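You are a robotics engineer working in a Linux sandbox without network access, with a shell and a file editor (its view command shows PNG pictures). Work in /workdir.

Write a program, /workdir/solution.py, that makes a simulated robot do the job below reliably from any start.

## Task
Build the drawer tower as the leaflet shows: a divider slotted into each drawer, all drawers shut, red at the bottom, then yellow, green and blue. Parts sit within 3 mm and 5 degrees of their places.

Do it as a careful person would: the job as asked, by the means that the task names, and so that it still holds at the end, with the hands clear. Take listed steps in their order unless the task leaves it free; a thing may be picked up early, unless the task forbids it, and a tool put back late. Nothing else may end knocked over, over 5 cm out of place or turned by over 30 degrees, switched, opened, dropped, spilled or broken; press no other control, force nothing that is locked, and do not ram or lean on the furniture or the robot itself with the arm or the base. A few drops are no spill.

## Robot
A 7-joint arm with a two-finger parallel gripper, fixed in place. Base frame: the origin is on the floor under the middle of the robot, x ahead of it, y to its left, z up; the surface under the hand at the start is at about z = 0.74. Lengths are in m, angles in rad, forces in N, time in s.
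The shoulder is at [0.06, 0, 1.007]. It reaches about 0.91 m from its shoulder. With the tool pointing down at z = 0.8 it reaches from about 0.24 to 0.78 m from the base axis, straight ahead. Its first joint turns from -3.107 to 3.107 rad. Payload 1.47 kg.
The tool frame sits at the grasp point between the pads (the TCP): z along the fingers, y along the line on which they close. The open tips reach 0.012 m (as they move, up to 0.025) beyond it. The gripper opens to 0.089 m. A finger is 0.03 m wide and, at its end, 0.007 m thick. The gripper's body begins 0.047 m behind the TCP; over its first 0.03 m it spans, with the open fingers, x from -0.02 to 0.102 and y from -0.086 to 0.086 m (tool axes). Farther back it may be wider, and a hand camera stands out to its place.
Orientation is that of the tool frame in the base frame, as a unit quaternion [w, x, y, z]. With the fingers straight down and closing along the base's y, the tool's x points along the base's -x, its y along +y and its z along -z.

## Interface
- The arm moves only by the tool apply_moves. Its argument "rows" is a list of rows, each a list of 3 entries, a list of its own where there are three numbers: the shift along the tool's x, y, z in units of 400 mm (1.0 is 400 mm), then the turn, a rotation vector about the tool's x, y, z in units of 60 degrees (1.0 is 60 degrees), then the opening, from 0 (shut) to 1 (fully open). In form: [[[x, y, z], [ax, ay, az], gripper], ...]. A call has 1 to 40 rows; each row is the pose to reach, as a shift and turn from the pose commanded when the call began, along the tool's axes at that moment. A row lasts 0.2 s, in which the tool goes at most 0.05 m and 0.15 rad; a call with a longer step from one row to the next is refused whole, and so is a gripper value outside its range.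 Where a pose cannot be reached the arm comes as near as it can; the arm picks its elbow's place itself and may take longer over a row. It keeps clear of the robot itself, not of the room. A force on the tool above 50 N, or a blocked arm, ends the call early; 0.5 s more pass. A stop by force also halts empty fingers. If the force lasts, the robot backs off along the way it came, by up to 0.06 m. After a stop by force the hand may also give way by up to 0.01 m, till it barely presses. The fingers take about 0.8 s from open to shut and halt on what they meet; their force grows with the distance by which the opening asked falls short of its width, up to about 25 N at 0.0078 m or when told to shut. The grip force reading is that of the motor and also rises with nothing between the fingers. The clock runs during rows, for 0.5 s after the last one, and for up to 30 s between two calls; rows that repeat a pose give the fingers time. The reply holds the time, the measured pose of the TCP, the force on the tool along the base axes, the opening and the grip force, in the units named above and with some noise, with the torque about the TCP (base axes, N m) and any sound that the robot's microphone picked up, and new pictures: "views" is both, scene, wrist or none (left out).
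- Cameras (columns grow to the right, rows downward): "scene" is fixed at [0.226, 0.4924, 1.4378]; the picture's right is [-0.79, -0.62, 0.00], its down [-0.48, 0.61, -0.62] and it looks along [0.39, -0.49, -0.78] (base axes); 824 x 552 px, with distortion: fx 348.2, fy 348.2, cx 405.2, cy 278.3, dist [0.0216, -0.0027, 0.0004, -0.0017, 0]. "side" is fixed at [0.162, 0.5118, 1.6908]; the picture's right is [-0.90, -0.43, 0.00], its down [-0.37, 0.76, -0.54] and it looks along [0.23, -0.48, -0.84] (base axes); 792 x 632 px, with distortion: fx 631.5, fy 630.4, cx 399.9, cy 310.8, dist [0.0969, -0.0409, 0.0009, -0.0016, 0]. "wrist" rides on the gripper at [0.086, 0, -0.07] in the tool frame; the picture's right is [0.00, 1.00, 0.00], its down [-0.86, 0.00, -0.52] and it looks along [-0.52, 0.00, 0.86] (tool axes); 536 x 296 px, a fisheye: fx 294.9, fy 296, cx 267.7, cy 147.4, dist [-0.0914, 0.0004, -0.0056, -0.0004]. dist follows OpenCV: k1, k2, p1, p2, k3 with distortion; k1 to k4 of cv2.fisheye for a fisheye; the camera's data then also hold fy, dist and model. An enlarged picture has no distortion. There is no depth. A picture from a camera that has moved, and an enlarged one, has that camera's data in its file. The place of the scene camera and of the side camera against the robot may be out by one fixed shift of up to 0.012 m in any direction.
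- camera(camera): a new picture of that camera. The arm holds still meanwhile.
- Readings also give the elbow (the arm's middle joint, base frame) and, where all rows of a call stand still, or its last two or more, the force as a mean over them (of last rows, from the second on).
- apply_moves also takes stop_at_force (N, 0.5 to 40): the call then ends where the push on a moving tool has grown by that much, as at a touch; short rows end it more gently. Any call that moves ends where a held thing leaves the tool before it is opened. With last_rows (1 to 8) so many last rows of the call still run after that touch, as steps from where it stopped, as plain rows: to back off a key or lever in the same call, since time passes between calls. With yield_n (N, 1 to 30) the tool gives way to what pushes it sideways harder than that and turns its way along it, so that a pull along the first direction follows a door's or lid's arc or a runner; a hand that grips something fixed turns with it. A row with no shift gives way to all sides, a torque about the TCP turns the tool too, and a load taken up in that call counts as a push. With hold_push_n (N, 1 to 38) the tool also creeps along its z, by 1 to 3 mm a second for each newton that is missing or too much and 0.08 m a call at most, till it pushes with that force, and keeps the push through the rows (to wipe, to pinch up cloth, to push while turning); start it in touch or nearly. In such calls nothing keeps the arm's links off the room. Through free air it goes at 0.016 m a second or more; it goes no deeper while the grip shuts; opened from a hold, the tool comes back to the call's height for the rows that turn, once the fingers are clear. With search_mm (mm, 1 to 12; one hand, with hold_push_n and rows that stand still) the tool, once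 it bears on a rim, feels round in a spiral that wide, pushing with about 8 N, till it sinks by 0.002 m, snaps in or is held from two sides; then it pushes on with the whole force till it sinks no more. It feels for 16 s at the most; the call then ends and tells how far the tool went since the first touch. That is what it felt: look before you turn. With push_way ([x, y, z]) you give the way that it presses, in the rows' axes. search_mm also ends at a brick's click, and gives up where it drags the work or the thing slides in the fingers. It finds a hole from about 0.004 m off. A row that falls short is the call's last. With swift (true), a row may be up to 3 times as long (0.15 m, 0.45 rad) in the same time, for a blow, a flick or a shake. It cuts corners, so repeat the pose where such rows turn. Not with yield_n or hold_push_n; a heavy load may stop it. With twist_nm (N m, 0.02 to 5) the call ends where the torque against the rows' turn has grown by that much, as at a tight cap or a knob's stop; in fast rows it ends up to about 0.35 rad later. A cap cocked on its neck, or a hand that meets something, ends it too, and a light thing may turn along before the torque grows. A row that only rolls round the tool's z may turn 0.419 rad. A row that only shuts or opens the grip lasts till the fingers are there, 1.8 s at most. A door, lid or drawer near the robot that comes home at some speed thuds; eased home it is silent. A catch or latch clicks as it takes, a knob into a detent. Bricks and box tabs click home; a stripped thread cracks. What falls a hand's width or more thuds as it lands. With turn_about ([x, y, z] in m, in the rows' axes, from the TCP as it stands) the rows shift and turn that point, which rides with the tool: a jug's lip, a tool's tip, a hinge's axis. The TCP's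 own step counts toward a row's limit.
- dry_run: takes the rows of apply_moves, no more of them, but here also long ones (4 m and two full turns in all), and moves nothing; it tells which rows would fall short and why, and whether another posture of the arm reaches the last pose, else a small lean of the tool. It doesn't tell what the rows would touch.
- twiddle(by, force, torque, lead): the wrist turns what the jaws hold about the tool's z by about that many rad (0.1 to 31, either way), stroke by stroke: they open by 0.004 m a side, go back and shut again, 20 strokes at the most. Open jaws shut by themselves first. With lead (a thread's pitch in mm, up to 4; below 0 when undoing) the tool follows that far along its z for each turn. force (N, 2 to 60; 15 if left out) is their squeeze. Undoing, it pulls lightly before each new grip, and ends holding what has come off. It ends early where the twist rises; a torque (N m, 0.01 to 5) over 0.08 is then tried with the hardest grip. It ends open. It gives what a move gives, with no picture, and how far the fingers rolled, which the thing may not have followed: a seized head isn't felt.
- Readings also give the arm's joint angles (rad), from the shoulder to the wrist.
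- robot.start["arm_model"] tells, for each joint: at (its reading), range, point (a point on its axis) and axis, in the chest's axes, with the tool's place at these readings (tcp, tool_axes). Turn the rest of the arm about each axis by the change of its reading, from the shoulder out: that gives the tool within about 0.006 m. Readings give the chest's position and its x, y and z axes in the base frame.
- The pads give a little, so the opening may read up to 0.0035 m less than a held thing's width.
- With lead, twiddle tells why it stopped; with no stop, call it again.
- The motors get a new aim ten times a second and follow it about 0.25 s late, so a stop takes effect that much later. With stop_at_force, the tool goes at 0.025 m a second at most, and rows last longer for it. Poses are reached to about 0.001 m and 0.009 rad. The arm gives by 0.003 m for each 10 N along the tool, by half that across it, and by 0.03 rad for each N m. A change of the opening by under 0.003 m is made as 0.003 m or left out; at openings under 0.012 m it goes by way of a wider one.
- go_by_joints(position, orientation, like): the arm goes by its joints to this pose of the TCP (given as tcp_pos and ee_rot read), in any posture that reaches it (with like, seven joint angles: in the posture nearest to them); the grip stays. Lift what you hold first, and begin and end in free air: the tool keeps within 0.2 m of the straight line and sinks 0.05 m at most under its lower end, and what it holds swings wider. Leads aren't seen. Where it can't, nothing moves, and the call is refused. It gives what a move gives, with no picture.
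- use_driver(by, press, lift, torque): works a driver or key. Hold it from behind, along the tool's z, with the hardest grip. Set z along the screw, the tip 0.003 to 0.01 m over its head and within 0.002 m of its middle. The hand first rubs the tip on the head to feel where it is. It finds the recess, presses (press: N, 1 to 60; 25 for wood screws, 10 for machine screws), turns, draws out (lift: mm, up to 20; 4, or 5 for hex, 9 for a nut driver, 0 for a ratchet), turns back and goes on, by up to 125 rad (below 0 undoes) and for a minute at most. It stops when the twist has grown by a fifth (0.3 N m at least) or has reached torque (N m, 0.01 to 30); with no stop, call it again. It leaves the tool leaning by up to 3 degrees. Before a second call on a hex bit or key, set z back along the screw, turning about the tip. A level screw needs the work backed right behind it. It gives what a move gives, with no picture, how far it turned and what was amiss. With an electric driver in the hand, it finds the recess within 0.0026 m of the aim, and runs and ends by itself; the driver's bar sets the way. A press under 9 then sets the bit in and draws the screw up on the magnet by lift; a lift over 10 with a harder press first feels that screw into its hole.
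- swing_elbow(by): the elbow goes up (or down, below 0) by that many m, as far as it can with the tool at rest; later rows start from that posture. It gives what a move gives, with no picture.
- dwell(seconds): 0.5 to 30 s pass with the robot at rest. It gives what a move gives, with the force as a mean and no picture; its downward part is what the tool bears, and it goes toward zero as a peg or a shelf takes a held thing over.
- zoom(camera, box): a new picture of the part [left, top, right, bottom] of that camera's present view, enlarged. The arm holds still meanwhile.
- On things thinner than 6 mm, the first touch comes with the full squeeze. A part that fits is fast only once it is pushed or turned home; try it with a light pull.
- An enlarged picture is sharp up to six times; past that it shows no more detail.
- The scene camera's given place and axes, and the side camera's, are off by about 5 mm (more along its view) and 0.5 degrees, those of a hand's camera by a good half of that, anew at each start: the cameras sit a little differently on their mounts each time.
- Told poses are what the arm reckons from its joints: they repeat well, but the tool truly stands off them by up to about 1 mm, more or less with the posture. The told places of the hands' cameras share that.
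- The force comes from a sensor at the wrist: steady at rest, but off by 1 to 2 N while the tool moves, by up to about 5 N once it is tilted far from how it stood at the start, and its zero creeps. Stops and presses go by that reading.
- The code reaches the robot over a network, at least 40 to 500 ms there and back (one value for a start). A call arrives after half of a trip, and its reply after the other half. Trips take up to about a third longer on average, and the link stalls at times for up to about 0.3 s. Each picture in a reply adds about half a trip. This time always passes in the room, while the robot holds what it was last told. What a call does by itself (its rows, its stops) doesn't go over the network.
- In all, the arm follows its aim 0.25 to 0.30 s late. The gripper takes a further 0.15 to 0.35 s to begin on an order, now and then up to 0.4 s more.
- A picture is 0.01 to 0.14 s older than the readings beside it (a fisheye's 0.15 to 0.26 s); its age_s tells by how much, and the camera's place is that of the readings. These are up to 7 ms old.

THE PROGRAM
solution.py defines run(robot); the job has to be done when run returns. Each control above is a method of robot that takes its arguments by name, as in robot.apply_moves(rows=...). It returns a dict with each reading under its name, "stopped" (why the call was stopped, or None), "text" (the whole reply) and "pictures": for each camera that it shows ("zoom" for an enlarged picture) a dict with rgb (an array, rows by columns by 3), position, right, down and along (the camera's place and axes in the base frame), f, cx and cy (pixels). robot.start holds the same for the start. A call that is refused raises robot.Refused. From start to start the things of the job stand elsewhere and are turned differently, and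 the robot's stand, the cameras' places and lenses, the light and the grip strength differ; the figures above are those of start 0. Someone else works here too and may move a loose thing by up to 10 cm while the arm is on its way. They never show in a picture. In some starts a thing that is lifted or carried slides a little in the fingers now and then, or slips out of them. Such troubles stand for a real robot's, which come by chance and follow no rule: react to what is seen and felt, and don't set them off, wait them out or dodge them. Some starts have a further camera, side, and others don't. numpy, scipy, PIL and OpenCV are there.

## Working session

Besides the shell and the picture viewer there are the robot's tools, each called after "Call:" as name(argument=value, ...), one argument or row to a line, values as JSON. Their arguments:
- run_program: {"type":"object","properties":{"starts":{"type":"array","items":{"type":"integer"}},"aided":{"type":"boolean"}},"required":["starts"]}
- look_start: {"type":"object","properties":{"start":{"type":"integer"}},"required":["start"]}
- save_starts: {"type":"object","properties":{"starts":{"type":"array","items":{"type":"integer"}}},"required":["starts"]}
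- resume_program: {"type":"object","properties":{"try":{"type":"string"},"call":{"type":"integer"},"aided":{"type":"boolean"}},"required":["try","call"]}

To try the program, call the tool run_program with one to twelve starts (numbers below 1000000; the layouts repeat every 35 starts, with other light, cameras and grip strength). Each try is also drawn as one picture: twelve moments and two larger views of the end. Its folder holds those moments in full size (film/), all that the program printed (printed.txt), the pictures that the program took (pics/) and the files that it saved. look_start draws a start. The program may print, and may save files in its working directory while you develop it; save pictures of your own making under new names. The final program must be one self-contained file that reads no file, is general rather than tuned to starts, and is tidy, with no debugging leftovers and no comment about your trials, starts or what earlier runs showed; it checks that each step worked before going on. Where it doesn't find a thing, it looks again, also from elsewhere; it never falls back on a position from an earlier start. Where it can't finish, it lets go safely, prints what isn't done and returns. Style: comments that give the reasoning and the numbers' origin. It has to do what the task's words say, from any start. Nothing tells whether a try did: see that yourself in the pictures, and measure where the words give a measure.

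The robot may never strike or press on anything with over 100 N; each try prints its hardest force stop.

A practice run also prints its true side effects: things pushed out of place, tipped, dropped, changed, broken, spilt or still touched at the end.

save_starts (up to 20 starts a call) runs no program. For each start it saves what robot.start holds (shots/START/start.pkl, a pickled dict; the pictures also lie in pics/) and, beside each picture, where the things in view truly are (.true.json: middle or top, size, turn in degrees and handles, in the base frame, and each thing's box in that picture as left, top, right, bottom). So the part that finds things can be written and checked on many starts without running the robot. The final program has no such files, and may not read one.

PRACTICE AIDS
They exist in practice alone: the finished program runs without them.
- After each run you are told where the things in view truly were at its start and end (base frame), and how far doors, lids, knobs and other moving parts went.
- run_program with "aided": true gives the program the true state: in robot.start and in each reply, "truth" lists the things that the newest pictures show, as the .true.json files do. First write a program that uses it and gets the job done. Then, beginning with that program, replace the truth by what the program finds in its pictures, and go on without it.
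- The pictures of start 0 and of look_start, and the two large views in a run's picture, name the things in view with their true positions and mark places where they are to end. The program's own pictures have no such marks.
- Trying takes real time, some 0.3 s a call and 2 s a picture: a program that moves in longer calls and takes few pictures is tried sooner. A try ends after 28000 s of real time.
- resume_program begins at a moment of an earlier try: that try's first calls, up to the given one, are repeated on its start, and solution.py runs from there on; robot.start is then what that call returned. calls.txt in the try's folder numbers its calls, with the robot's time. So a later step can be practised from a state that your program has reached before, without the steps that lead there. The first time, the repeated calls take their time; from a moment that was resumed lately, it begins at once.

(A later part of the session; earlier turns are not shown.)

```bash
cd /workdir; cat dev/src/20_vision.py
```

```text
# ---------------------------------------------------------------- pictures and edge fitting

def camera_pose(picture):
    axes = np.array([picture['right'], picture['down'], picture['along']]).T
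    return pose(picture['position'], Rotation.from_matrix(axes).as_matrix())


class View:
    """An enlarged (so undistorted) picture of the hand camera."""

    def __init__(self, picture, tool, opening, mount_error):
        self.rgb = picture['rgb']
        self.f, self.centre = picture['f'], np.array([picture['cx'], picture['cy']])
        self.told = camera_pose(picture)
        self.T = self.told @ mount_error
        self.tool = tool
        # The square root evens out edges in light and in shade; the blur takes off the grain.
        root = 16 * np.sqrt(self.rgb.astype(np.float32) + 4)
        self.image = cv2.GaussianBlur(root, (0, 0), 0.8)
        self.grain = max(0.4, float(np.median(norm(self.image[:, 2:] - self.image[:, :-2], axis=2))))
        self.open = self._past_hand(opening)

    def _past_hand(self, opening, cell=4):
        """Which pixels the gripper leaves free, with a margin of two cells."""
        rows, cols = self.rgb.shape[:2]
        v, u = np.mgrid[cell / 2:rows:cell, cell / 2:cols:cell]
        camera = inv(self.tool) @ self.T
        rays = np.c_[(np.c_[u.ravel(), v.ravel()] - self.centre) / self.f, np.ones(u.size)]
        hit = hand(int(round(opening / MM))).entry(camera[:3, 3], rays @ camera[:3, :3].T) < np.inf
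        hit = cv2.dilate(hit.reshape(u.shape).astype(np.uint8), np.ones((5, 5), np.uint8))
        hit[[0, -1]] = hit[:, [0, -1]] = 1
        return cv2.resize(hit, (cols, rows), interpolation=cv2.INTER_NEAREST) == 0

    @property
    def eye(self):
        return self.T[:3, 3]

    def project(self, points):
        local = apply(inv(self.T), points)
        return local[:, :2] / np.maximum(local[:, 2:], 1e-3) * self.f + self.centre

    def shows(self, points, blockers):
        """Which points are in the picture and hidden by neither the hand nor a blocker."""
        last = np.array(self.open.shape[::-1]) - 1
        u, v = np.clip(np.round(self.project(points)), 0, last).astype(int).T
        seen = self.open[v, u] & (apply(inv(self.T), points)[:, 2] > 0.02)
        for thing in blockers:
            index = np.flatnonzero(seen)
            rays = points[index] - self.eye
            length = norm(rays, axis=1)
            to_middle = thing.middle - self.eye
            near = norm(np.cross(rays, to_middle), axis=1) < thing.shape.radius * length
            if near.any():
                back = inv(thing.T)
                entry = thing.shape.entry(apply(back, self.eye), rays[near] @ back[:3, :3].T)
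                seen[index[near]] = entry > 1 - 0.6 * MM / length[near]
        return seen

    def sample(self, uv):
        uv = uv.astype(np.float32)
        return cv2.remap(self.image, uv[..., 0], uv[..., 1], cv2.INTER_LINEAR, borderMode=cv2.BORDER_REPLICATE)

    def to_plane(self, picture, grid):
        """The picture as seen on a level plane; grid takes (column, row, 1) to that plane's points."""
        back = inv(self.T)
        lens = np.array([[self.f, 0, self.centre[0]], [0, self.f, self.centre[1]], [0, 0, 1]])
        H = lens @ (back[:3, :3] @ grid + np.outer(back[:3, 3], UP))
        return cv2.warpPerspective(picture, H, MAP_SIZE, flags=cv2.INTER_LINEAR | cv2.WARP_INVERSE_MAP)


class Edges:
    """A model's visible edge points in one view, with the colour steps found across each of them."""

    def __init__(self, view, shape, T, blockers, reach):
        points = apply(T, shape.points)
        seen = view.shows(points, [Thing('', shape, T), *blockers])
        self.points, self.convex = points[seen], shape.convex[seen]
        self.count = len(self.points)
        if not self.count:
            return
        uv = view.project(self.points)
        along = view.project(self.points + 0.1 * MM * shape.ways[seen] @ T[:3, :3].T) - uv
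        along /= norm(along, axis=1)[:, None] + 1e-12
        across = np.c_[along[:, 1], -along[:, 0]]
        # Pixels across the edge for each metre that the point moves along the base axes.
        local = apply(inv(view.T), self.points)
        self.scale = view.f / local[:, 2]
        slope = np.c_[across, -(across * local[:, :2]).sum(1) / local[:, 2]]
        self.slope = self.scale[:, None] * slope @ view.T[:3, :3].T
        half = int(np.clip(reach * np.median(self.scale), 3, 60)) + 2
        steps = np.arange(-half, half + 0.1, 0.5)
        line = uv[:, None] + steps[:, None] * across[:, None]
        left, middle, right = (view.sample(line + k * along[:, None]) for k in (-1.5, 0, 1.5))
        mean = (left + middle + right) / 3
        step = norm(mean[:, 2:] - mean[:, :-2], axis=2)
        # What changes along the edge instead of across it is grain, or another edge that crosses.
        step = np.maximum(step - norm(right - left, axis=2)[:, 1:-1] / 4 - 0.3 * view.grain, 0)
        self.offsets, self.step = steps[1:-1], step
        self.strength = step / (step + 2.5 + view.grain)

    def motion(self, about):
        """Pixels across the edge for a shift and a turn about a point, along the base axes."""
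        return np.c_[self.slope, np.cross(self.points - about, self.slope)]

    def nearest(self, reach):
        """Offset (pixels) and strength of the best edge within about that reach of each point."""
        s, rows = self.step, np.arange(self.count)
        spread = np.maximum(reach * self.scale, 1.2)[:, None]
        peak = (s[:, 1:-1] >= s[:, 2:]) & (s[:, 1:-1] > s[:, :-2])
        worth = peak * self.strength[:, 1:-1] * np.exp(-(self.offsets[1:-1] / spread) ** 2)
        i = worth.argmax(1) + 1
        a, b, c = s[rows, i - 1], s[rows, i], s[rows, i + 1]
        offset = self.offsets[i] + np.clip(0.25 * (a - c) / np.minimum(a - 2 * b + c, -1e-6), -0.5, 0.5)
        return offset, self.strength[rows, i] * (worth.max(1) > 0.02)


def freedoms(shifts, turns, axes=np.eye(3), lever=np.zeros(3)):
    """The motions a fit may use: columns of shift and turn, each as long as the doubt about it.

    The turns go round a pivot, from which lever leads to the middle of the part.
    """
    basis = np.zeros((6, 6))
    basis[:3, :3], basis[3:, 3:] = axes * shifts, axes * turns
    basis[:3, 3:] = np.cross(basis[3:, 3:].T, lever).T
    return basis[:, np.r_[shifts, turns] > 0]


def on_level(shift, turn):
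    return freedoms([shift, shift, 0], [0, 0, turn])


def any_way(shift, turn):
    return freedoms([shift] * 3, [turn] * 3)


def moved(T, about, motion):
    return pose(about + motion[:3], motion[3:]) @ pose(-about) @ T


def coarse_motion(edges, about, basis, smear):
    """The motion within the basis that lays most edge points on colour steps.

    Walls 3 mm thick give parallel edges that would trap a mere descent, so the whole range is
    tried first, with the steps smeared to the width of the search's mesh.
    """
    tables = []
    for e in edges:
        keep = slice(None, None, max(1, sum(x.count for x in edges) // 400))
        width = 2 * int(smear * np.median(e.scale)) + 1
        wide = cv2.dilate(e.strength[keep], np.ones((1, width), np.uint8))
        tables.append((0.5 * (wide + cv2.blur(e.strength[keep], (width, 1))), 2 * e.motion(about)[keep] @ basis))

    def worth(trials):
        total = -0.002 * sum(len(t) for t, _ in tables) * (trials ** 2).sum(1)
        for table, gain in tables:
            last = table.shape[1] - 1
            column = np.clip(np.rint(gain @ trials.T + last / 2), 0, last).astype(int)
            total = total + np.take_along_axis(table, column, 1).sum(0)
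        return total

    dice, n = np.random.default_rng(0), basis.shape[1]
    trials = np.vstack([np.zeros(n), dice.uniform(-1, 1, (2000, n)), dice.normal(0, 0.25, (500, n))])
    for spread in (0.2, 0.1, 0.05, 0.025):
        best = trials[np.argsort(-worth(trials))[:20]]
        trials = np.vstack([best, np.repeat(best, 25, 0) + dice.normal(0, spread, (500, n))])
    return basis @ trials[worth(trials).argmax()]


class Fit:
    """A model's pose fitted to the edges in some views.

    match is the mean strength of the colour steps right on its convex edges (0 to 1), and seen
    the number of edge points in view, as a share of all that the model has.
    """

    def __init__(self, shape, T, views, basis, blockers=()):
        self.T, self.match, self.seen = T, 0.0, 0.0
        span = norm(np.abs(basis[:3]).sum(1)) * 0.8 + norm(np.abs(basis[3:]).sum(1)) * shape.radius * 0.6

        def look(reach):
            edges = [Edges(view, shape, self.T, blockers, reach) for view in views]
            return [e for e in edges if e.count >= 8], apply(self.T, shape.middle)

        edges, about = look(span)
        if not edges:
            return
        total = coarse_motion(edges, about, basis, span / 20)
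        self.T = moved(T, about, total)
        total = np.linalg.lstsq(basis, total, rcond=None)[0]
        for reach in (1.2 * MM, 0.8 * MM, 0.5 * MM, 0.4 * MM):
            edges, about = look(2 * reach)
            if not edges:
                return
            gain = np.vstack([e.motion(about) for e in edges]) @ basis
            offset, strength = np.hstack([e.nearest(reach) for e in edges])
            slack = np.maximum(np.hstack([e.scale for e in edges]) * reach / 2, 0.5)
            change = robust_solve(gain, offset, strength, slack, total)
            self.T, total = moved(self.T, about, basis @ change), total + change
        hit = strength * (np.abs(offset - gain @ change) < 2 * slack)
        convex = np.hstack([e.convex for e in edges])
        self.match = hit[convex].mean() if convex.any() else 0.0
        self.seen = convex.sum() / shape.convex.sum()


def robust_solve(gain, offset, strength, slack, so_far, rounds=5):
    """Least squares that discounts strays; the unknowns are in units of their prior doubt."""
    change = np.zeros(gain.shape[1])
    for _ in range(rounds):
        # Neighbours on one edge share their errors, so ten points count as one.
        weight = 0.1 * strength / slack ** 2 / (1 + ((offset - gain @ change) / slack) ** 2)
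        change = np.linalg.solve(gain.T @ (gain * weight[:, None]) + np.eye(len(change)),
                                 gain.T @ (weight * offset) - so_far)
    return change


def told_offset(views):
    """By how much the camera's told place stands off the tool's across the table, apart from its mount.

    The two readings disagree by about a millimetre; unlike the mount, that does not turn with the hand.
    """
    terms = np.vstack([np.c_[view.told[:3, :3], np.eye(3)[:, :2]] for view in views])
    gaps = np.concatenate([view.told[:3, 3] - view.tool[:3, 3] for view in views])
    return np.r_[np.linalg.lstsq(terms, gaps, rcond=None)[0][3:], 0]


def calibrate(views, things, mount_error):
    """The hand camera's true place on its mount, from things that several views show.

    The told place is off by a few mm. Such an error moves a thing differently in views that are
    turned differently, so it can be solved for along with the things' places on the table. In the
    first round each thing is fitted to each view alone, so that the right edges are paired.
    """
    doubt = np.diag([3 * MM, 3 * MM, 5 * MM, 0.006, 0.006, 0.006])
    basis = on_level(8 * MM, 0.05)
    for first, reach in ((True, 1.2 * MM), (False, 1.2 * MM), (False, 0.8 * MM), (False, 0.5 * MM), (False, 0.5 * MM)):
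        gains, found, scales = [], [], []
        for (k, thing), view in itertools.product(enumerate(things), views):
            others, T = [t for t in things if t is not thing], thing.T
            if first:
                alone = Fit(thing.shape, T, [view], basis, others)
                if alone.match < 0.3 or alone.seen < 0.25:
                    continue
                T = alone.T
            e = Edges(view, thing.shape, T, others, 2 * reach)
            if e.count >= 8:
                motion = e.motion(thing.middle)
                gain = np.zeros((e.count, 6 + 3 * len(things)))
                gain[:, :6] = -e.motion(view.eye) @ np.kron(np.eye(2), view.T[:3, :3]) @ doubt
                gain[:, 6 + 3 * k:9 + 3 * k] = motion @ basis
                offset, strength = e.nearest(reach)
                offset += motion @ np.r_[apply(T, thing.shape.middle) - thing.middle, turn_of(T @ inv(thing.T))]
                gains.append(gain)
                found.append((offset, strength))
                scales.append(e.scale)
        if not gains:
            raise Trouble('the parts are not seen well enough to calibrate the hand camera')
        so_far = np.r_[inv(doubt) @ np.r_[mount_error[:3, 3], turn_of(mount_error)], np.zeros(3 * len(things))]
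        change = robust_solve(np.vstack(gains), *np.hstack(found),
                              np.maximum(np.hstack(scales) * reach / 2, 0.5), so_far, rounds=15 if first else 5)
        mount_error = mount_error @ twist(doubt @ change[:6])
        for view in views:
            view.T = view.told @ mount_error
        for thing, part in zip(things, change[6:].reshape(-1, 3)):
            thing.T = moved(thing.T, thing.middle, basis @ part)
    return mount_error


# ---------------------------------------------------------------- finding things on the table

CELL = 2.5 * MM
MAP_CORNER, MAP_SIZE = np.array([0.1, -0.8]), (440, 640)       # all that the arm can reach, and more


def map_grid(z):
    return np.array([[CELL, 0, MAP_CORNER[0]], [0, CELL, MAP_CORNER[1]], [0, 0, z]])


def edge_spectrum(views, z):
    """The Fourier transform of the edges on the level plane at z.

    An edge is a complex number: its strength, and twice its direction. Edges at that height fall
    on the same cells in all views, while those at other heights smear out.
    """
    total, weight = 0, 0.3
    for view in views:
        image = view.to_plane(view.image, map_grid(z))
        valid = cv2.erode((view.to_plane(view.open.astype(np.float32), map_grid(z)) > 0.99).astype(np.float32),
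                          np.ones((3, 3), np.uint8))
        gx, gy = (cv2.Sobel(image, -1, a, 1 - a, scale=1 / 8) for a in (1, 0))
        real, imag = (gx * gx - gy * gy).sum(2), 2 * (gx * gy).sum(2)
        size = np.hypot(real, imag) ** 0.5
        total = total + np.dstack([real, imag]) * (valid / (size * (size + 4) + 1e-6))[..., None]
        weight = weight + valid
    edges = cv2.GaussianBlur(total / weight[..., None], (0, 0), 0.7)
    return fft.fft2(edges[..., 0] + 1j * edges[..., 1])


def rim_places(views, shape, count, allowed, stance=np.eye(4), yaws=None):
    """The poses on the table at which a shape's level rims match the edge maps best."""
    points, ways = apply(stance, shape.points), shape.ways @ stance[:3, :3].T
    levels = []
    for rim in shape.rims:
        on = (np.abs(shape.points[:, 2] - rim) < 1.1 * MM) & (np.abs(ways[:, 2]) < 0.01) & shape.convex
        levels.append((points[on] @ [1, 1j, 0], ways[on] @ [1, 1j, 0],
                       edge_spectrum(views, TABLE + points[on, 2].mean())))
    if yaws is None:
        yaws = np.radians(np.arange(0, 180 if shape.two_way else 360, 5))
    best, best_yaw = np.zeros(MAP_SIZE[::-1]), np.zeros(MAP_SIZE[::-1])
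    for yaw in yaws:
        turn, product = np.exp(1j * yaw), 0
        for spots, directions, spectrum in levels:
            cells, kernel = spots * turn / CELL, np.zeros(MAP_SIZE[::-1], np.complex64)
            np.add.at(kernel, (np.rint(cells.imag).astype(int), np.rint(cells.real).astype(int)),
                      -(directions * turn) ** 2)
            product = product + spectrum * fft.fft2(kernel).conj()
        score = fft.ifft2(product).real * allowed
        best_yaw[score > best] = yaw
        best = np.maximum(best, score)
    places = []
    while len(places) < count and best.max() > 0:
        row, column = np.unravel_index(best.argmax(), best.shape)
        places.append(flat(*(map_grid(TABLE) @ [column, row, 1]), best_yaw[row, column]) @ stance)
        cv2.circle(best, (int(column), int(row)), int(0.03 / CELL), 0, -1)
    return places


def free_cells(things):
    """The cells of the map where the middle of a part could lie, given what stands there."""
    rows, columns = np.indices(MAP_SIZE[::-1]).reshape(2, -1)
    points = np.c_[columns, rows, np.ones(len(rows))] @ map_grid(TABLE + 5 * MM).T
    free = norm(points[:, :2], axis=1) < 1.1
    for thing in things:
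        near = free & (norm(points - thing.middle, axis=1) < thing.shape.radius + 0.02)
        free[near] = thing.shape.distance(apply(inv(thing.T), points[near])) > 0.02
    return free.reshape(MAP_SIZE[::-1])


def find_leaflet(views):
    """The leaflet faces the robot; its ruled lines tell it from the table's edges."""
    places = rim_places(views, LEAFLET, 6, free_cells([]), LEAFLET_LEAN, np.radians(np.arange(-135, -45, 2)))
    fits = [Fit(LEAFLET, T, views, freedoms([0.04, 0.006, 0], [0, 0, 0.03], flat(0, 0, 0, yaw_of(T))[:3, :3]))
            for T in places]
    best = max(fits, key=lambda fit: fit.match * min(fit.seen, 1))
    if best.match < 0.2:
        raise Trouble('the leaflet is not to be seen, so the arm cannot keep clear of it')
    return Thing('leaflet', EASEL, best.T)


# The parts' colours in the hand camera. Only their hues are compared, as the light differs.
COLOURS = {'plate': (89, 86, 74), 'frame': (113, 104, 81), 'cover': (126, 117, 91), 'block': (89, 67, 43),
           'divider': (48, 45, 40), 'red drawer': (104, 32, 21), 'yellow drawer': (120, 94, 18),
           'green drawer': (36, 69, 28), 'blue drawer': (42, 52, 72)}


def hue(colour):
    return np.log(colour) - np.log(colour).mean(-1, keepdims=True)


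def colours_at(points, views, blockers):
    """The colours of those of the points that the views show."""
    samples = [np.zeros((0, 3))]
    for view in views:
        u, v = np.round(view.project(points[view.shows(points, blockers)])).astype(int).T
        samples.append(view.rgb[v, u])
    samples = np.vstack(samples)
    return samples + 4 if len(samples) else np.ones((1, 3))


def overlap(a, b):
    """Whether two things would take up the same piece of table."""
    if norm(a.middle - b.middle) > a.shape.radius + b.shape.radius:
        return False
    local = apply(inv(a.T) @ b.T, b.shape.surface) - a.shape.middle
    return (np.abs(local[:, :2]) < a.shape.size[:2] / 2 - 0.012).all(1).any()


def either_way(shape, T, views, basis, blockers):
    """The better fit of a part and of the same part turned by half a turn, which looks much alike."""
    turned = T @ pose((0, -4.5 * MM if shape is DRAWER else 0, 0), (0, 0, np.pi))
    return max((Fit(shape, U, views, basis, blockers) for U in ([T] if shape.two_way else [T, turned])),
               key=lambda fit: fit.match)


def find_parts(views, wanted, fixed, before=()):
    """Those of the wanted parts, given as (name, shape), that the views show upright on the table.

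    The places of things seen before are tried along with those that the edges suggest.
    """
    allowed, candidates = free_cells(fixed), []
    for shape in dict.fromkeys(shape for _, shape in wanted):
        names = [name for name, its in wanted if its is shape]
        # The plate's plain outline also fits the frames and the cover, so it needs more tries.
        places = rim_places(views, shape, len(names) + (7 if shape is PLATE else 3), allowed)
        for T in places + [levelled(thing.T, TABLE) for thing in before if thing.shape is shape]:
            fit = either_way(shape, T, views, on_level(6 * MM, 0.07), fixed)
            seen = hue(np.median(colours_at(apply(fit.T, shape.surface), views, [Thing('', shape, fit.T), *fixed]), 0))
            for name in set(names):
                worth = fit.match * min(1, 2 * fit.seen) - 0.25 * norm(seen - hue(COLOURS[name]))
                candidates.append((worth, Thing(name, shape, fit.T)))
    found, missing = [], [name for name, _ in wanted]
    for worth, thing in sorted(candidates, key=lambda c: (c[1].shape is PLATE, -c[0])):
        if worth > 0.2 and thing.name in missing and not any(overlap(thing, other) for other in found):
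            found.append(thing)
            missing.remove(thing.name)
    return found
```

```bash
cd /workdir; cat dev/src/30_arm.py
```

```text
# ---------------------------------------------------------------- reach, clearance and paths

# The arm's build, read from its arm_model. The wrist joint lies behind and beside the tool's axis.
SHOULDER = np.array([0.06, 0.0, 1.007])
UPPER_ARM, FOREARM, FOREARM_BEND = 0.2977, 0.3512, 0.2225
HAND_LENGTH, WRIST_OFFSET, ARM_RADIUS = 0.247, 0.076, 0.055
SAG = 0.012              # room under a carried part, should it slide down in the fingers


class Posture:
    """How the arm stands, elbow up, with the tool at T. strain is inf where it cannot."""

    def __init__(self, T):
        axis = T[:3, 2]
        knee = T[:3, 3] - HAND_LENGTH * axis
        forearm = (knee - SHOULDER) * [1, 1, 0]
        for _ in range(5):
            side = forearm - (forearm @ axis) * axis
            side /= norm(side)
            wrist = knee - WRIST_OFFSET * side
            span = wrist - SHOULDER
            stretch, out = norm(span), span * [1, 1, 0] / norm(span[:2])
            slope = np.arcsin(span[2] / stretch) - np.arccos(np.clip(
                (stretch ** 2 + FOREARM ** 2 - UPPER_ARM ** 2) / (2 * stretch * FOREARM), -1, 1))
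            forearm = out * np.cos(slope - FOREARM_BEND) + UP * np.sin(slope - FOREARM_BEND)
        elbow = wrist - FOREARM * (out * np.cos(slope) + UP * np.sin(slope))
        self.stretch = stretch
        self.bend = np.arccos(np.clip(forearm @ axis, -1, 1))             # joint 6
        self.roll = np.arctan2(-side @ T[:3, 1], side @ T[:3, 0])         # joint 7
        self.links = np.vstack([np.linspace(T[:3, 3] - 0.18 * axis, knee, 3), np.linspace(wrist, elbow, 8)])
        # Straight is a stretch of 0.649, and joint 7 ends at 3.054. A straight wrist moves wildly,
        # and one that bends upward may flip into a posture that is not modelled here.
        fine = (0.24 < stretch < 0.644 and 0.2 < self.bend < 2.2 and abs(self.roll) < 2.98
                and axis @ np.cross(forearm, np.cross(UP, out)) < 0.05)
        self.strain = (max(0, stretch - 0.6) * 12 + max(0, 0.5 - self.bend) + max(0, abs(self.roll) - 2.6)
                       if fine else np.inf)


def room_for(points, margins, things):
    """The least distance of any point from any thing, less that point's margin; 0.03 at the most."""
    least, margins = 0.03, np.broadcast_to(margins, len(points))
    for thing in things:
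        local = apply(inv(thing.T), points)
        near = (np.abs(local - thing.shape.middle) - thing.shape.size / 2).max(1) - margins < least
        if near.any():
            least = min(least, (thing.shape.distance(local[near]) - margins[near]).min())
    return least


def clearances(T, opening, things, load=None):
    """How far the hand, the forearm and a load (a Thing in the tool frame) are from each thing and the table."""
    points, margins = hand_points(int(round(opening / MM)))
    links = Posture(T).links
    points, margins = np.vstack([apply(T, points), links]), np.r_[margins, np.full(len(links), ARM_RADIUS)]
    if load is not None:
        carried = apply(T @ load.T, load.shape.surface)
        points, margins = np.vstack([points, carried, carried - SAG * UP]), np.r_[margins, np.zeros(2 * len(carried))]
    return np.array([room_for(points, margins, [thing]) for thing in things] + [(points[:, 2] - margins).min() - TABLE])


def clearance(T, opening, things):
    return clearances(T, opening, things).min()


def polar(T):
    """A tool pose as azimuth, radius, height, and its spin, roll and lean against the outward way.

    Moving straight in these keeps a load level and joint 7 away from its end.
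    """
    x, y, z = T[:3, 3] - SHOULDER * [1, 1, 0]
    azimuth = np.arctan2(y, x)
    yaw, roll, lean = Rotation.from_matrix(T[:3, :3] * [1, -1, -1]).as_euler('ZXY')
    return np.array([azimuth, np.hypot(x, y), z, wrap(yaw - azimuth), roll, -lean])


def from_polar(azimuth, radius, z, spin=0.0, roll=0.0, lean=0.0):
    turn = Rotation.from_euler('ZXY', [azimuth + spin, roll, -lean]).as_matrix() * [1, -1, -1]
    return pose((SHOULDER[0] + radius * np.cos(azimuth), radius * np.sin(azimuth), z), turn)


def polar_line(a, b, step):
    """Poses from a (left out) to b, at most step apart, and three times step in rad."""
    d = np.abs(b - a)
    count = max(norm([d[0] * max(a[1], b[1]), d[1], d[2]]), norm([abs(b[0] + b[3] - a[0] - a[3]), *d[4:]]) / 3)
    return [from_polar(*c) for c in np.linspace(a, b, int(count / step) + 2)[1:]]


def straight(A, B, step):
    """Poses on the straight line from A (left out) to B."""
    D = inv(A) @ B
    shift, turn = D[:3, 3], turn_of(D)
    count = int(max(norm(shift), norm(turn) / 3) / step) + 1
    return [A @ pose(shift * k / count, turn * k / count) for k in range(1, count + 1)]


def routes(a, b):
    """Ways from a to b, as corners in polar terms: low ones first, so that nothing can fall far."""
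    def at(c, z, radius=np.inf):
        return np.r_[c[0], min(c[1], radius), z, c[3:]]

    low, high = (a, b) if a[2] <= b[2] else (b, a)
    ways = []
    for radius in (np.inf, 0.6, 0.52, 0.44):
        shrink = max(0, max(a[1], b[1]) - radius)
        for share in (1, 0.8, 0.6, 0.4, 0.2, 0):
            for lift in (0, 0.04):
                foot = at(np.r_[low[:2] + share * (high[:2] - low[:2]), high[2:]], low[2] + lift, radius)
                if low[2] + lift <= high[2]:
                    ways.append((shrink + lift + 0.1 * (1 - share),
                                 [at(low, low[2] + lift, radius), foot, at(foot, high[2])]))
        for lift in (0, 0.015, 0.03, 0.06, 0.1, 0.15, 0.22):
            top = high[2] + lift
            ways.append((0.1 + shrink + lift, [at(low, top, radius), at(high, top, radius)]))
            ways.append((0.12 + shrink + lift, [at(low, top), at(low, top, radius), at(high, top, radius)]))
    # A hand that leans far may have to stand upright while it spins.
    ways += [(cost + 0.3, [c * [1, 1, 1, 1, 0, 0] for c in between]) for cost, between in ways]
    for _, between in sorted(ways, key=lambda way: way[0]):
        way = [low, *between, high]
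        yield way if low is a else way[::-1]


def find_route(A, B, opening, things, load=None):
    """Poses that take the tool from A to B within reach and clear of things, or None."""
    ends = [(T[:3, 3], clearances(T, opening, things, load) - 2 * MM) for T in (A, B)]

    def clear(T, wish):
        # A thing that is near at an end may stay as near, but one that is touched there has to be left behind.
        allowed = [np.clip(2 * MM, room, room + 0.1 * norm(T[:3, 3] - end)) for end, room in ends]
        return (clearances(T, opening, things, load) >= np.minimum(wish, np.minimum(*allowed))).all()

    # A wrist that spins while it is nearly straight may flip over.
    least_bend = min(0.5, Posture(A).bend, Posture(B).bend) - 0.08

    def reachable(T):
        posture = Posture(T)
        return (posture.strain < np.inf and posture.bend > least_bend
                or any(distance < 0.02 and angle < 0.06 for distance, angle in (gap(T, A), gap(T, B))))

    @lru_cache(None)
    def passable(a, b, wish):
        poses = polar_line(np.array(a), np.array(b), 0.015)[:-1] + [from_polar(*b)]
        return all(map(reachable, poses)) and all(clear(T, wish) for T in poses)

    # Rounded corners and errors of sight ask for 15 mm; half of that has to do where no way has more.
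    for wish, way in itertools.product((0.015, 0.0075), routes(polar(A), polar(B))):
        legs = [(a, b) for a, b in zip(way, way[1:]) if norm(a - b) > 1e-6]
        if all(passable(tuple(a), tuple(b), wish) for a, b in legs):
            # The arm follows 0.3 s late, so each corner is held for a row lest it be cut.
            lines = [polar_line(a, b, 0.04 if load is None else 0.03) for a, b in legs]
            return [T for line in lines for T in line + line[-1:]] + [B]
    return None


def stations_round(point, distance, things):
    """Up to four tool poses from which the camera sees a point from different sides."""
    # The camera, at 86 and -70 mm on the tool, has a free view up to 0.8 rad from the fingers' way.
    stations, aside = [], (distance + 0.07) * np.tan(0.42) - 0.086
    for spin in (-2.2, -0.75, 0.75, 2.2):
        # Far out, the hand has to lean to get there.
        poses = (pose(point, (0, 0, polar(pose(point))[0])) @ pose(turn=(0, -lean, 0))
                 @ downward((0, 0, distance), spin) @ pose((aside, 0, 0)) for lean in np.arange(0, 0.9, 0.2))
        stations += itertools.islice((T for T in poses if Posture(T).strain < 0.4
                                      and clearance(T, FULL_OPENING, things) > 0.02), 1)
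    return stations


# ---------------------------------------------------------------- the robot

class Arm:
    """The robot's controls, in terms of poses in the base frame."""

    def __init__(self, robot):
        self.robot, self.reading = robot, robot.start
        self.aim = self.tool                 # the pose last commanded, from which rows count
        self.opening = self.width
        self.lens = robot.start['pictures']['wrist']
        self.mount = inv(self.tool) @ camera_pose(self.lens)
        self.mount_error, self.told_offset = np.eye(4), np.zeros(3)

    @property
    def tool(self):
        w, x, y, z = self.reading['ee_rot']
        return pose(self.reading['tcp_pos'], Rotation.from_quat([x, y, z, w]).as_matrix())

    @property
    def width(self):
        return self.reading['grip_width']

    @property
    def flipped(self):
        """Whether the wrist or the shoulder has gone over into another posture than the planner assumes."""
        joints = self.reading['joint angles']
        return joints[5] < 0 or abs(joints[2]) > np.pi / 2

    def call(self, control, **arguments):
        try:
            return getattr(self.robot, control)(**arguments)
        except self.robot.Refused as refusal:
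            raise Trouble(f'{control} was refused: {refusal}') from None

    def follow(self, poses, **options):
        """Goes through the poses, a row each. Tells whether it got to the end unstopped."""
        while poses:
            rows = []
            for T in poses[:40]:
                D = inv(self.aim) @ T
                if rows and norm(turn_of(D)) > 2.5:
                    break
                rows.append([(D[:3, 3] / 0.4).tolist(), (turn_of(D) / np.radians(60)).tolist(),
                             min(1.0, self.opening / FULL_OPENING)])
            self.reading = self.call('apply_moves', rows=rows, **options)
            self.aim, poses = poses[len(rows) - 1], poses[len(rows):]
            if self.reading['stopped']:
                # The measured pose is now the commanded one; its angle reads worse than it was aimed.
                close = gap(self.aim, self.tool)[1] < 0.012
                self.aim = pose(self.tool[:3, 3], self.aim[:3, :3]) if close else self.tool
                return False
        return True

    @property
    def arrived(self):
        distance, angle = gap(self.aim, self.tool)
        return distance < 2.5 * MM and angle < 0.025

    def go(self, poses):
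        """A move through free air that ends at rest, ready for a picture."""
        T = poses[-1]
        for _ in range(2):
            if not self.follow(poses + [T]):
                raise Trouble('a move ended early: ' + self.reading['stopped'].split(';')[0])
            # The elbow drifts aside on long moves, which uses up the range of the wrist's joints.
            if abs(self.reading['joint angles'][2]) > 0.55 or not self.arrived:
                self.reading = self.call('swing_elbow', by=0.3)
                if not self.arrived:
                    self.follow([T] * 3)
            if self.arrived:
                # After a stop the aim is known only by a noisy reading; later landings put that right.
                self.aim = pose((self.tool[:3, 3] - T[:3, 3]) / 3) @ T
                return
            # Either T is out of reach or the aim was misjudged; back in reach, the tool shows the aim.
            self.follow(straight(T, self.tool, 0.04) + [self.tool])
            self.aim = self.tool
            poses = straight(self.aim, T, 0.02)
        raise Trouble('the arm falls short of its aim')

    def line(self, T, step=0.02):
        self.go(straight(self.aim, T, step))

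    def rise(self, height):
        """Goes straight up by that much, or as far as the arm reaches."""
        heights = [h for h in np.linspace(height, 0, 7) if Posture(raised(self.aim, h)).strain < np.inf]
        self.line(raised(self.aim, max(heights, default=0)), 0.01)

    def feel(self, T, force):
        """Goes slowly towards T, till a touch of that force. Tells whether it got there."""
        return self.follow(straight(self.aim, T, 0.004), stop_at_force=force)

    def wipe(self, shift, force):
        """Slides the tool by that shift while it presses along its z with that force."""
        self.follow([self.aim] * 3 + straight(self.aim, pose(shift) @ self.aim, 0.002), hold_push_n=force)
        self.aim = pose(self.tool[:3, 3], self.aim[:3, :3])

    def settle(self, T):
        """Goes to T with care for the angle, which a drawer 130 mm long needs to 3 mrad.

        The arm ignores turns under 9 mrad and lands within about 3, so a poor landing is made
        again from 20 mrad away.
        """
        self.line(T)
        for _ in range(4):
            error = turn_of(self.tool @ inv(T))
            if abs(error[2]) < 0.003 and norm(error) < 0.007:
                return
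            self.go([T @ pose(turn=(0, 0, 0.02))] * 2 + [T])

    def grip(self, opening):
        self.opening = opening
        self.follow([self.aim] * 2)

    def unwind(self, T):
        """Goes to T by the joints, into the plain elbow-up posture that the planner assumes."""
        x, y, z, w = Rotation.from_matrix(T[:3, :3]).as_quat()
        posture = Posture(T)
        self.reading = self.call('go_by_joints', position=T[:3, 3].tolist(), orientation=[w, x, y, z],
                                 like=[float(polar(T)[0]), 0, 0, 1.6, 0, float(posture.bend), float(posture.roll)])
        self.aim = self.tool if self.reading['stopped'] else T

    def look(self, points=None):
        """An enlarged picture of those of the points that are in view, or else of the view's middle."""
        size = np.array(self.lens['rgb'].shape[1::-1], float)
        low, high = size / 2 - 170, size / 2 + 170
        if points is not None:
            camera = self.mount @ self.mount_error
            points = apply(inv(self.tool), points)
            free = hand(int(round(self.width / MM))).entry(camera[:3, 3], points - camera[:3, 3]) > 1
            local = apply(inv(camera), points[free])
            local = local[(np.abs(local[:, :2]) < local[:, 2:] * [1.3, 0.75]).all(1)]
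            if len(local) > 8:
                # The enlargement is the square round the box's corners, once they are undistorted.
                slopes = local[:, :2] / local[:, 2:]
                box = np.array(list(itertools.product(*zip(slopes.min(0) - 0.08, slopes.max(0) + 0.08))))
                aside = norm(box, axis=1)[:, None] + 1e-9
                angle = np.arctan(aside)
                uv = self.lens['f'] * angle * (1 + self.lens['dist'][0] * angle ** 2) / aside * box
                sides = uv[[[0, 0], [2, 1]], [0, 1]], uv[[[1, 2], [3, 3]], [0, 1]]
                low, high = size / 2 + np.where(np.abs(sides[0]) < np.abs(sides[1]), *sides)
        low = np.clip(low, 0, size - 20)
        box = np.r_[low, np.clip(high, low + 20, size)]
        picture = self.call('zoom', camera='wrist', box=box.tolist())['pictures']['zoom']
        picture = dict(picture, position=picture['position'] - self.told_offset)
        return View(picture, self.tool, self.width, self.mount_error)
```

```bash
cd /workdir; cat dev/src/40_plan.py
```

```text
# ---------------------------------------------------------------- grips and plans

STAND_OFF = 0.03         # a carried part stays this far over what is under it, till it is measured
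CARRY = 0.047 + STAND_OFF                # the pegs of a loose frame are the highest things on the table
HOVER = 0.07             # height of the fingertips over a part's underside for the look before a pick
NARROW = 0.013           # an opening at which the fingers hide little
FINGER = 15              # half the width of a finger, in mm


class Grip:
    """A way to hold a part: T is the tool's pose in the part's frame, and width what the pads span."""

    def __init__(self, T, width, opening, cost=0.0, final=False):
        self.T, self.width, self.opening, self.cost, self.final = T, width, opening, cost, final

    @property
    def hover(self):
        return raised(self.T, HOVER - apply(self.T, hand_points(int(round(self.opening / MM)))[0])[:, 2].min())


def pinch(spot, yaw, lean, wall, cost, final=True):
    """A grip on a wall. spot is where the tips are over its middle (mm), with the camera towards yaw.

    wall holds its top, how deep the tips go, how low a corner of theirs may come, its thickness,
    and the opening that leaves room for errors of sight (all mm).
    """
    top, depth, floor, thickness, opening = wall
    z = max(top - depth, floor + FINGER * abs(np.sin(lean)))
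    ahead = (top - z) * np.tan(lean) / 2            # centres the patch that the pads press on
    tips = np.array([spot[0] + ahead * np.cos(yaw), spot[1] + ahead * np.sin(yaw), z]) * MM
    return Grip(downward(tips, yaw, lean) @ pose((0, 0, -tip_reach(thickness * MM))), thickness * MM, opening * MM,
                cost + lean ** 2 * (1.5 if lean < 0 else 1), final)


def knob_grip(lean, facing):
    """The knob is 17 mm long, so the fingers stay just 2 mm off the drawer's front (y = -61.7)."""
    inward = lean * facing
    z = max(7.5, 3 + FINGER * abs(np.sin(lean)))
    edge = max(FINGER * np.cos(lean), FINGER / np.cos(lean) - (35 - z) * np.tan(inward))
    y = -63.7 - edge - (24.5 - z) * np.tan(inward) / 2
    # With the camera over the drawer, both its ends and all four posts of the frame are in view.
    return pinch((0, y), facing * np.pi / 2, lean, (24.5, 17, 3, 23.8, 38), 0 if facing > 0 else 0.6)


def pinches(xs, ys, yaw, wall, cost, final=True, most_lean=0.9):
    """Grips at each of these spots on walls that run towards yaw, either way round and at any lean."""
    leans = [lean for lean in 0.15 * np.arange(-6, 7) if abs(lean) < most_lean + 0.01]
    return [pinch((x, y), yaw + turn, lean, wall, cost, final)
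            for x, y, turn, lean in itertools.product(xs, ys, (0, np.pi), leans)]


@lru_cache(None)
def grips(shape):
    """All the grips of a part. Those that are not final serve only to move it about on the table.

    The ones off the middle are for parts at the edge of the arm's reach.
    """
    along = np.pi / 2
    if shape is FRAME:
        wall, sides = (40, 22, 7, 2.8, 18), (-45.6, 45.6)
        return (pinches(sides, [0], along, wall, 0) + pinches([0], [57.6], 0, wall, 0.1)
                + pinches(sides, (-24, 24), along, wall, 0.3, False))
    if shape is DRAWER:
        wall = (33, 20, 6, 2.9, 18)
        return ([knob_grip(0.15 * k * facing, facing) for facing in (1, -1) for k in range(-2, 5)]
                + pinches((-33.85, 33.85), (-31, 28), along, wall, 0, False)
                + pinches([0], [53.1], 0, wall, 0.2, False))
    if shape is PLATE:
        # It is too wide to grip; to pull it, both fingers go down about 8 mm behind an edge.
        edge = (12, 9, 3, 40, 40)
        return pinches((-76, 76), [0], 0, edge, 0, False) + pinches([0], (-88, 88), along, edge, 0, False)
    if shape is COVER:
        fin, rim = (28, 15, 12.5, 3.9, 18), (19, 7, 12, 2.7, 16)
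        return (pinches([0], [0], along, fin, 0) + pinches([0], (-33, 33), along, fin, 0.3, False)
                + pinches((-23, 23), (-57.65, 57.65), 0, rim, 0.5, False))
    return pinches([0], [0], 0, (28, 14, 11, 2.4, 13), 0, most_lean=0.6)


def stops(part_T, grip, rise):
    """The tool's poses with the part at part_T: down, half way up, and up."""
    return [part_T @ raised(grip.T, share * rise) for share in (0, 0.5, 1)]


def strain_of(poses):
    return max(Posture(T).strain for T in (poses[0], poses[-1]))


def roomy(poses, opening, things):
    return all(clearance(T, opening, things) > -0.1 * MM for T in poses)


def cheapest(options, check):
    """The first of the (cost, option) pairs, by cost, that passes a costly check."""
    for cost, option in sorted((pair for pair in options if pair[0] < np.inf), key=lambda pair: pair[0]):
        if check(*option):
            return cost, option
    return np.inf, None


class Goal:
    """Where a part belongs: on which base, and at which poses it is lowered into that."""

    def __init__(self, name, base):
        self.name, self.base, self.out = name, base, 0
        # The offset of its place from the base's origin; how far above that the base begins
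        # (pegs, posts or walls); and by how much it may miss in x and y and still go in.
        if name == 'divider':
            self.shape, offset, mouth, play = DIVIDER, (0, 0.6, 3), 30, (0.8, 1.2)
        elif name.endswith('drawer'):
            # Lowered 10 mm out, a drawer has to pass between the two front posts only.
            self.shape, offset, mouth, play, self.out = DRAWER, (0, 0, 3), 37, (0.7, 0), 10 * MM
        else:
            self.shape = FRAME if name == 'frame' else COVER
            offset, mouth, play = (0, 0, 12 if base.shape is PLATE else 40), 7, (1.3, 1.3)
        self.offset, self.mouth, self.play = pose(np.array(offset) * MM), mouth * MM, np.array(play) * MM
        self.rise = self.mouth + STAND_OFF

    @property
    def home(self):
        return self.base.T @ self.offset

    @property
    def seats(self):
        T = self.home @ pose((0, -self.out, 0))
        return [T, T @ flat(0, 0, 0, np.pi)] if self.shape.two_way else [T]

    def met_by(self, T):
        """Whether a part at T is in its place; sight may be a millimetre out on the 3 mm asked for."""
        home = self.home
        if self.shape is DIVIDER:        # the drawer's walls hide its ends, but they also fix them
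            home = home @ pose((np.clip(apply(inv(home) @ T, DIVIDER.middle)[0], -6 * MM, 6 * MM), 0, 0))
        return alike(self.shape, home, T, 2.4 * MM, 0.05)

    def open_by(self, T):
        """How far a drawer at T stands out."""
        return -(inv(self.home) @ T)[1, 3]

    def options(self):
        """The cost of each way to hold the part at the tower, with its grip and seat."""
        return [(grip.cost + strain_of(stops(seat, grip, self.rise)), (grip, seat))
                for grip in grips(self.shape) if grip.final for seat in self.seats]

    def best(self, things):
        return cheapest(self.options(), lambda grip, seat: roomy(stops(seat, grip, self.rise), grip.opening, things))


def plan_direct(T, goal, things):
    """The best way to take a part from T to its goal in one go: cost, (grip, seat)."""
    options = [(cost + strain_of(stops(T, grip, CARRY)) + 0.02 * abs(polar(T @ grip.T)[3] - polar(seat @ grip.T)[3]),
                (grip, seat)) for cost, (grip, seat) in goal.options()]
    return cheapest(options, lambda grip, seat: roomy(
        stops(T, grip, CARRY) + stops(seat, grip, goal.rise), grip.opening, things))


def usable_grips(part, things):
    """The grips by which a part can be lifted from where it is, as (cost, grip), the best first."""
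    options = sorted(((grip.cost + strain_of(stops(part.T, grip, CARRY)), grip) for grip in grips(part.shape)),
                     key=lambda pair: pair[0])
    return ((cost, grip) for cost, grip in options
            if cost < np.inf and roomy(stops(part.T, grip, CARRY), grip.opening, things))


def tower_cost(T, things):
    """How hard it is to build on a plate at T, going by the bottom drawer and the top tier."""
    low, top = (Thing('frame', FRAME, raised(T, z * MM)) for z in (12, 132))
    goals = [Goal('drawer', low), Goal('drawer', top), Goal('cover', top)]
    goals.append(Goal('divider', Thing('drawer', DRAWER, goals[1].home)))
    return sum(goal.best(things)[0] for goal in goals)


def within_reach(T, spare, things):
    """Whether the tower could be built on a plate at T, even if that lay farther out by spare."""
    farther = pose(spare * unit((T[:3, 3] - SHOULDER) * [1, 1, 0])) @ T
    return any(tower_cost(U, things) < np.inf for U in same_poses(PLATE, farther))


def plan_pull(plate, things):
    """A pull on its far edge till the plate is well within reach, or as far as one grip goes: (grip, place)."""
    inward = apply(inv(plate.T), SHOULDER) * [1, 1, 0]
    way, plan = np.sign(inward) * (np.abs(inward) == np.abs(inward).max()), None
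    holds = [grip for _, grip in usable_grips(plate, things + [plate]) if grip.T[:3, 3] @ way < -0.04]
    for distance in np.arange(0.02, norm(inward) - 0.62, 0.01):          # nearer than that gains nothing
        place = plate.T @ pose(distance * way)
        holds = [grip for grip in holds if Posture(place @ grip.T).strain < np.inf]
        plan = (holds[0], place) if holds else plan
        if not holds or within_reach(place, 0.022, things):
            break
    return plan


def ground_under(things):
    """A polygon that is surely table: it spans the inner halves of the parts that stand there."""
    points = np.vstack([apply(thing.T, (thing.shape.hull + thing.shape.middle) / 2) for thing in things])
    return cv2.convexHull(np.float32(points[:, :2]))[:, 0]


def parking_places(shape, ground, things, room=0.015):
    """Poses for a part, upright on the ground (a polygon known to be table), that look free of things."""
    low, high = ground.min(0), ground.max(0)
    for x, y in itertools.product(np.arange(low[0], high[0], 0.025), np.arange(low[1], high[1], 0.025)):
        middle = np.array([[x, y, TABLE + 5 * MM]])
        if (cv2.pointPolygonTest(ground, (float(x), float(y)), False) >= 0
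                and 0.3 < norm(middle[0, :2] - SHOULDER[:2]) < 0.72
                and room_for(middle, shape.size[:2].min() / 2 + room, things) > 0):
            for yaw in np.arange(0, 2 * np.pi, np.pi / 6):
                yield flat(x, y, TABLE, yaw) @ pose(-shape.middle * [1, 1, 0])


def can_park(shape, grip, place, things, room):
    poses, points = stops(place, grip, CARRY), apply(place, shape.surface)
    return (room_for(points, 0, things) > room
            and strain_of(poses) < np.inf and roomy(poses, grip.opening, things))


def plan_parking(part, holds, things, keep_out, ground, goal=None):
    """A free place for a part, and one of the holds (cost, grip) that gets it there: cost, (grip, place).

    With a goal, the part has to be easy to take on from there.
    """
    if goal is not None:
        least, way = goal.best(things)
        if way is None:
            return np.inf, None
    options = []
    for place in parking_places(part.shape, ground, things + keep_out):
        distance, angle = gap(part.T, place)
        cost = distance + 0.05 * angle + (0 if goal is None else Posture(place @ way[0].T).strain)
        options += [(cost + own + Posture(place @ grip.T).strain, (grip, place))
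                    for own, grip in holds if cost < np.inf]

    def works(grip, place):
        points = apply(place, part.shape.surface)
        return (room_for(points, 0, keep_out) > 0.015
                and can_park(part.shape, grip, place, things, 0.015)
                and (goal is None or plan_direct(place, goal, things)[0] < least + 0.4))

    return cheapest(options, works)
```

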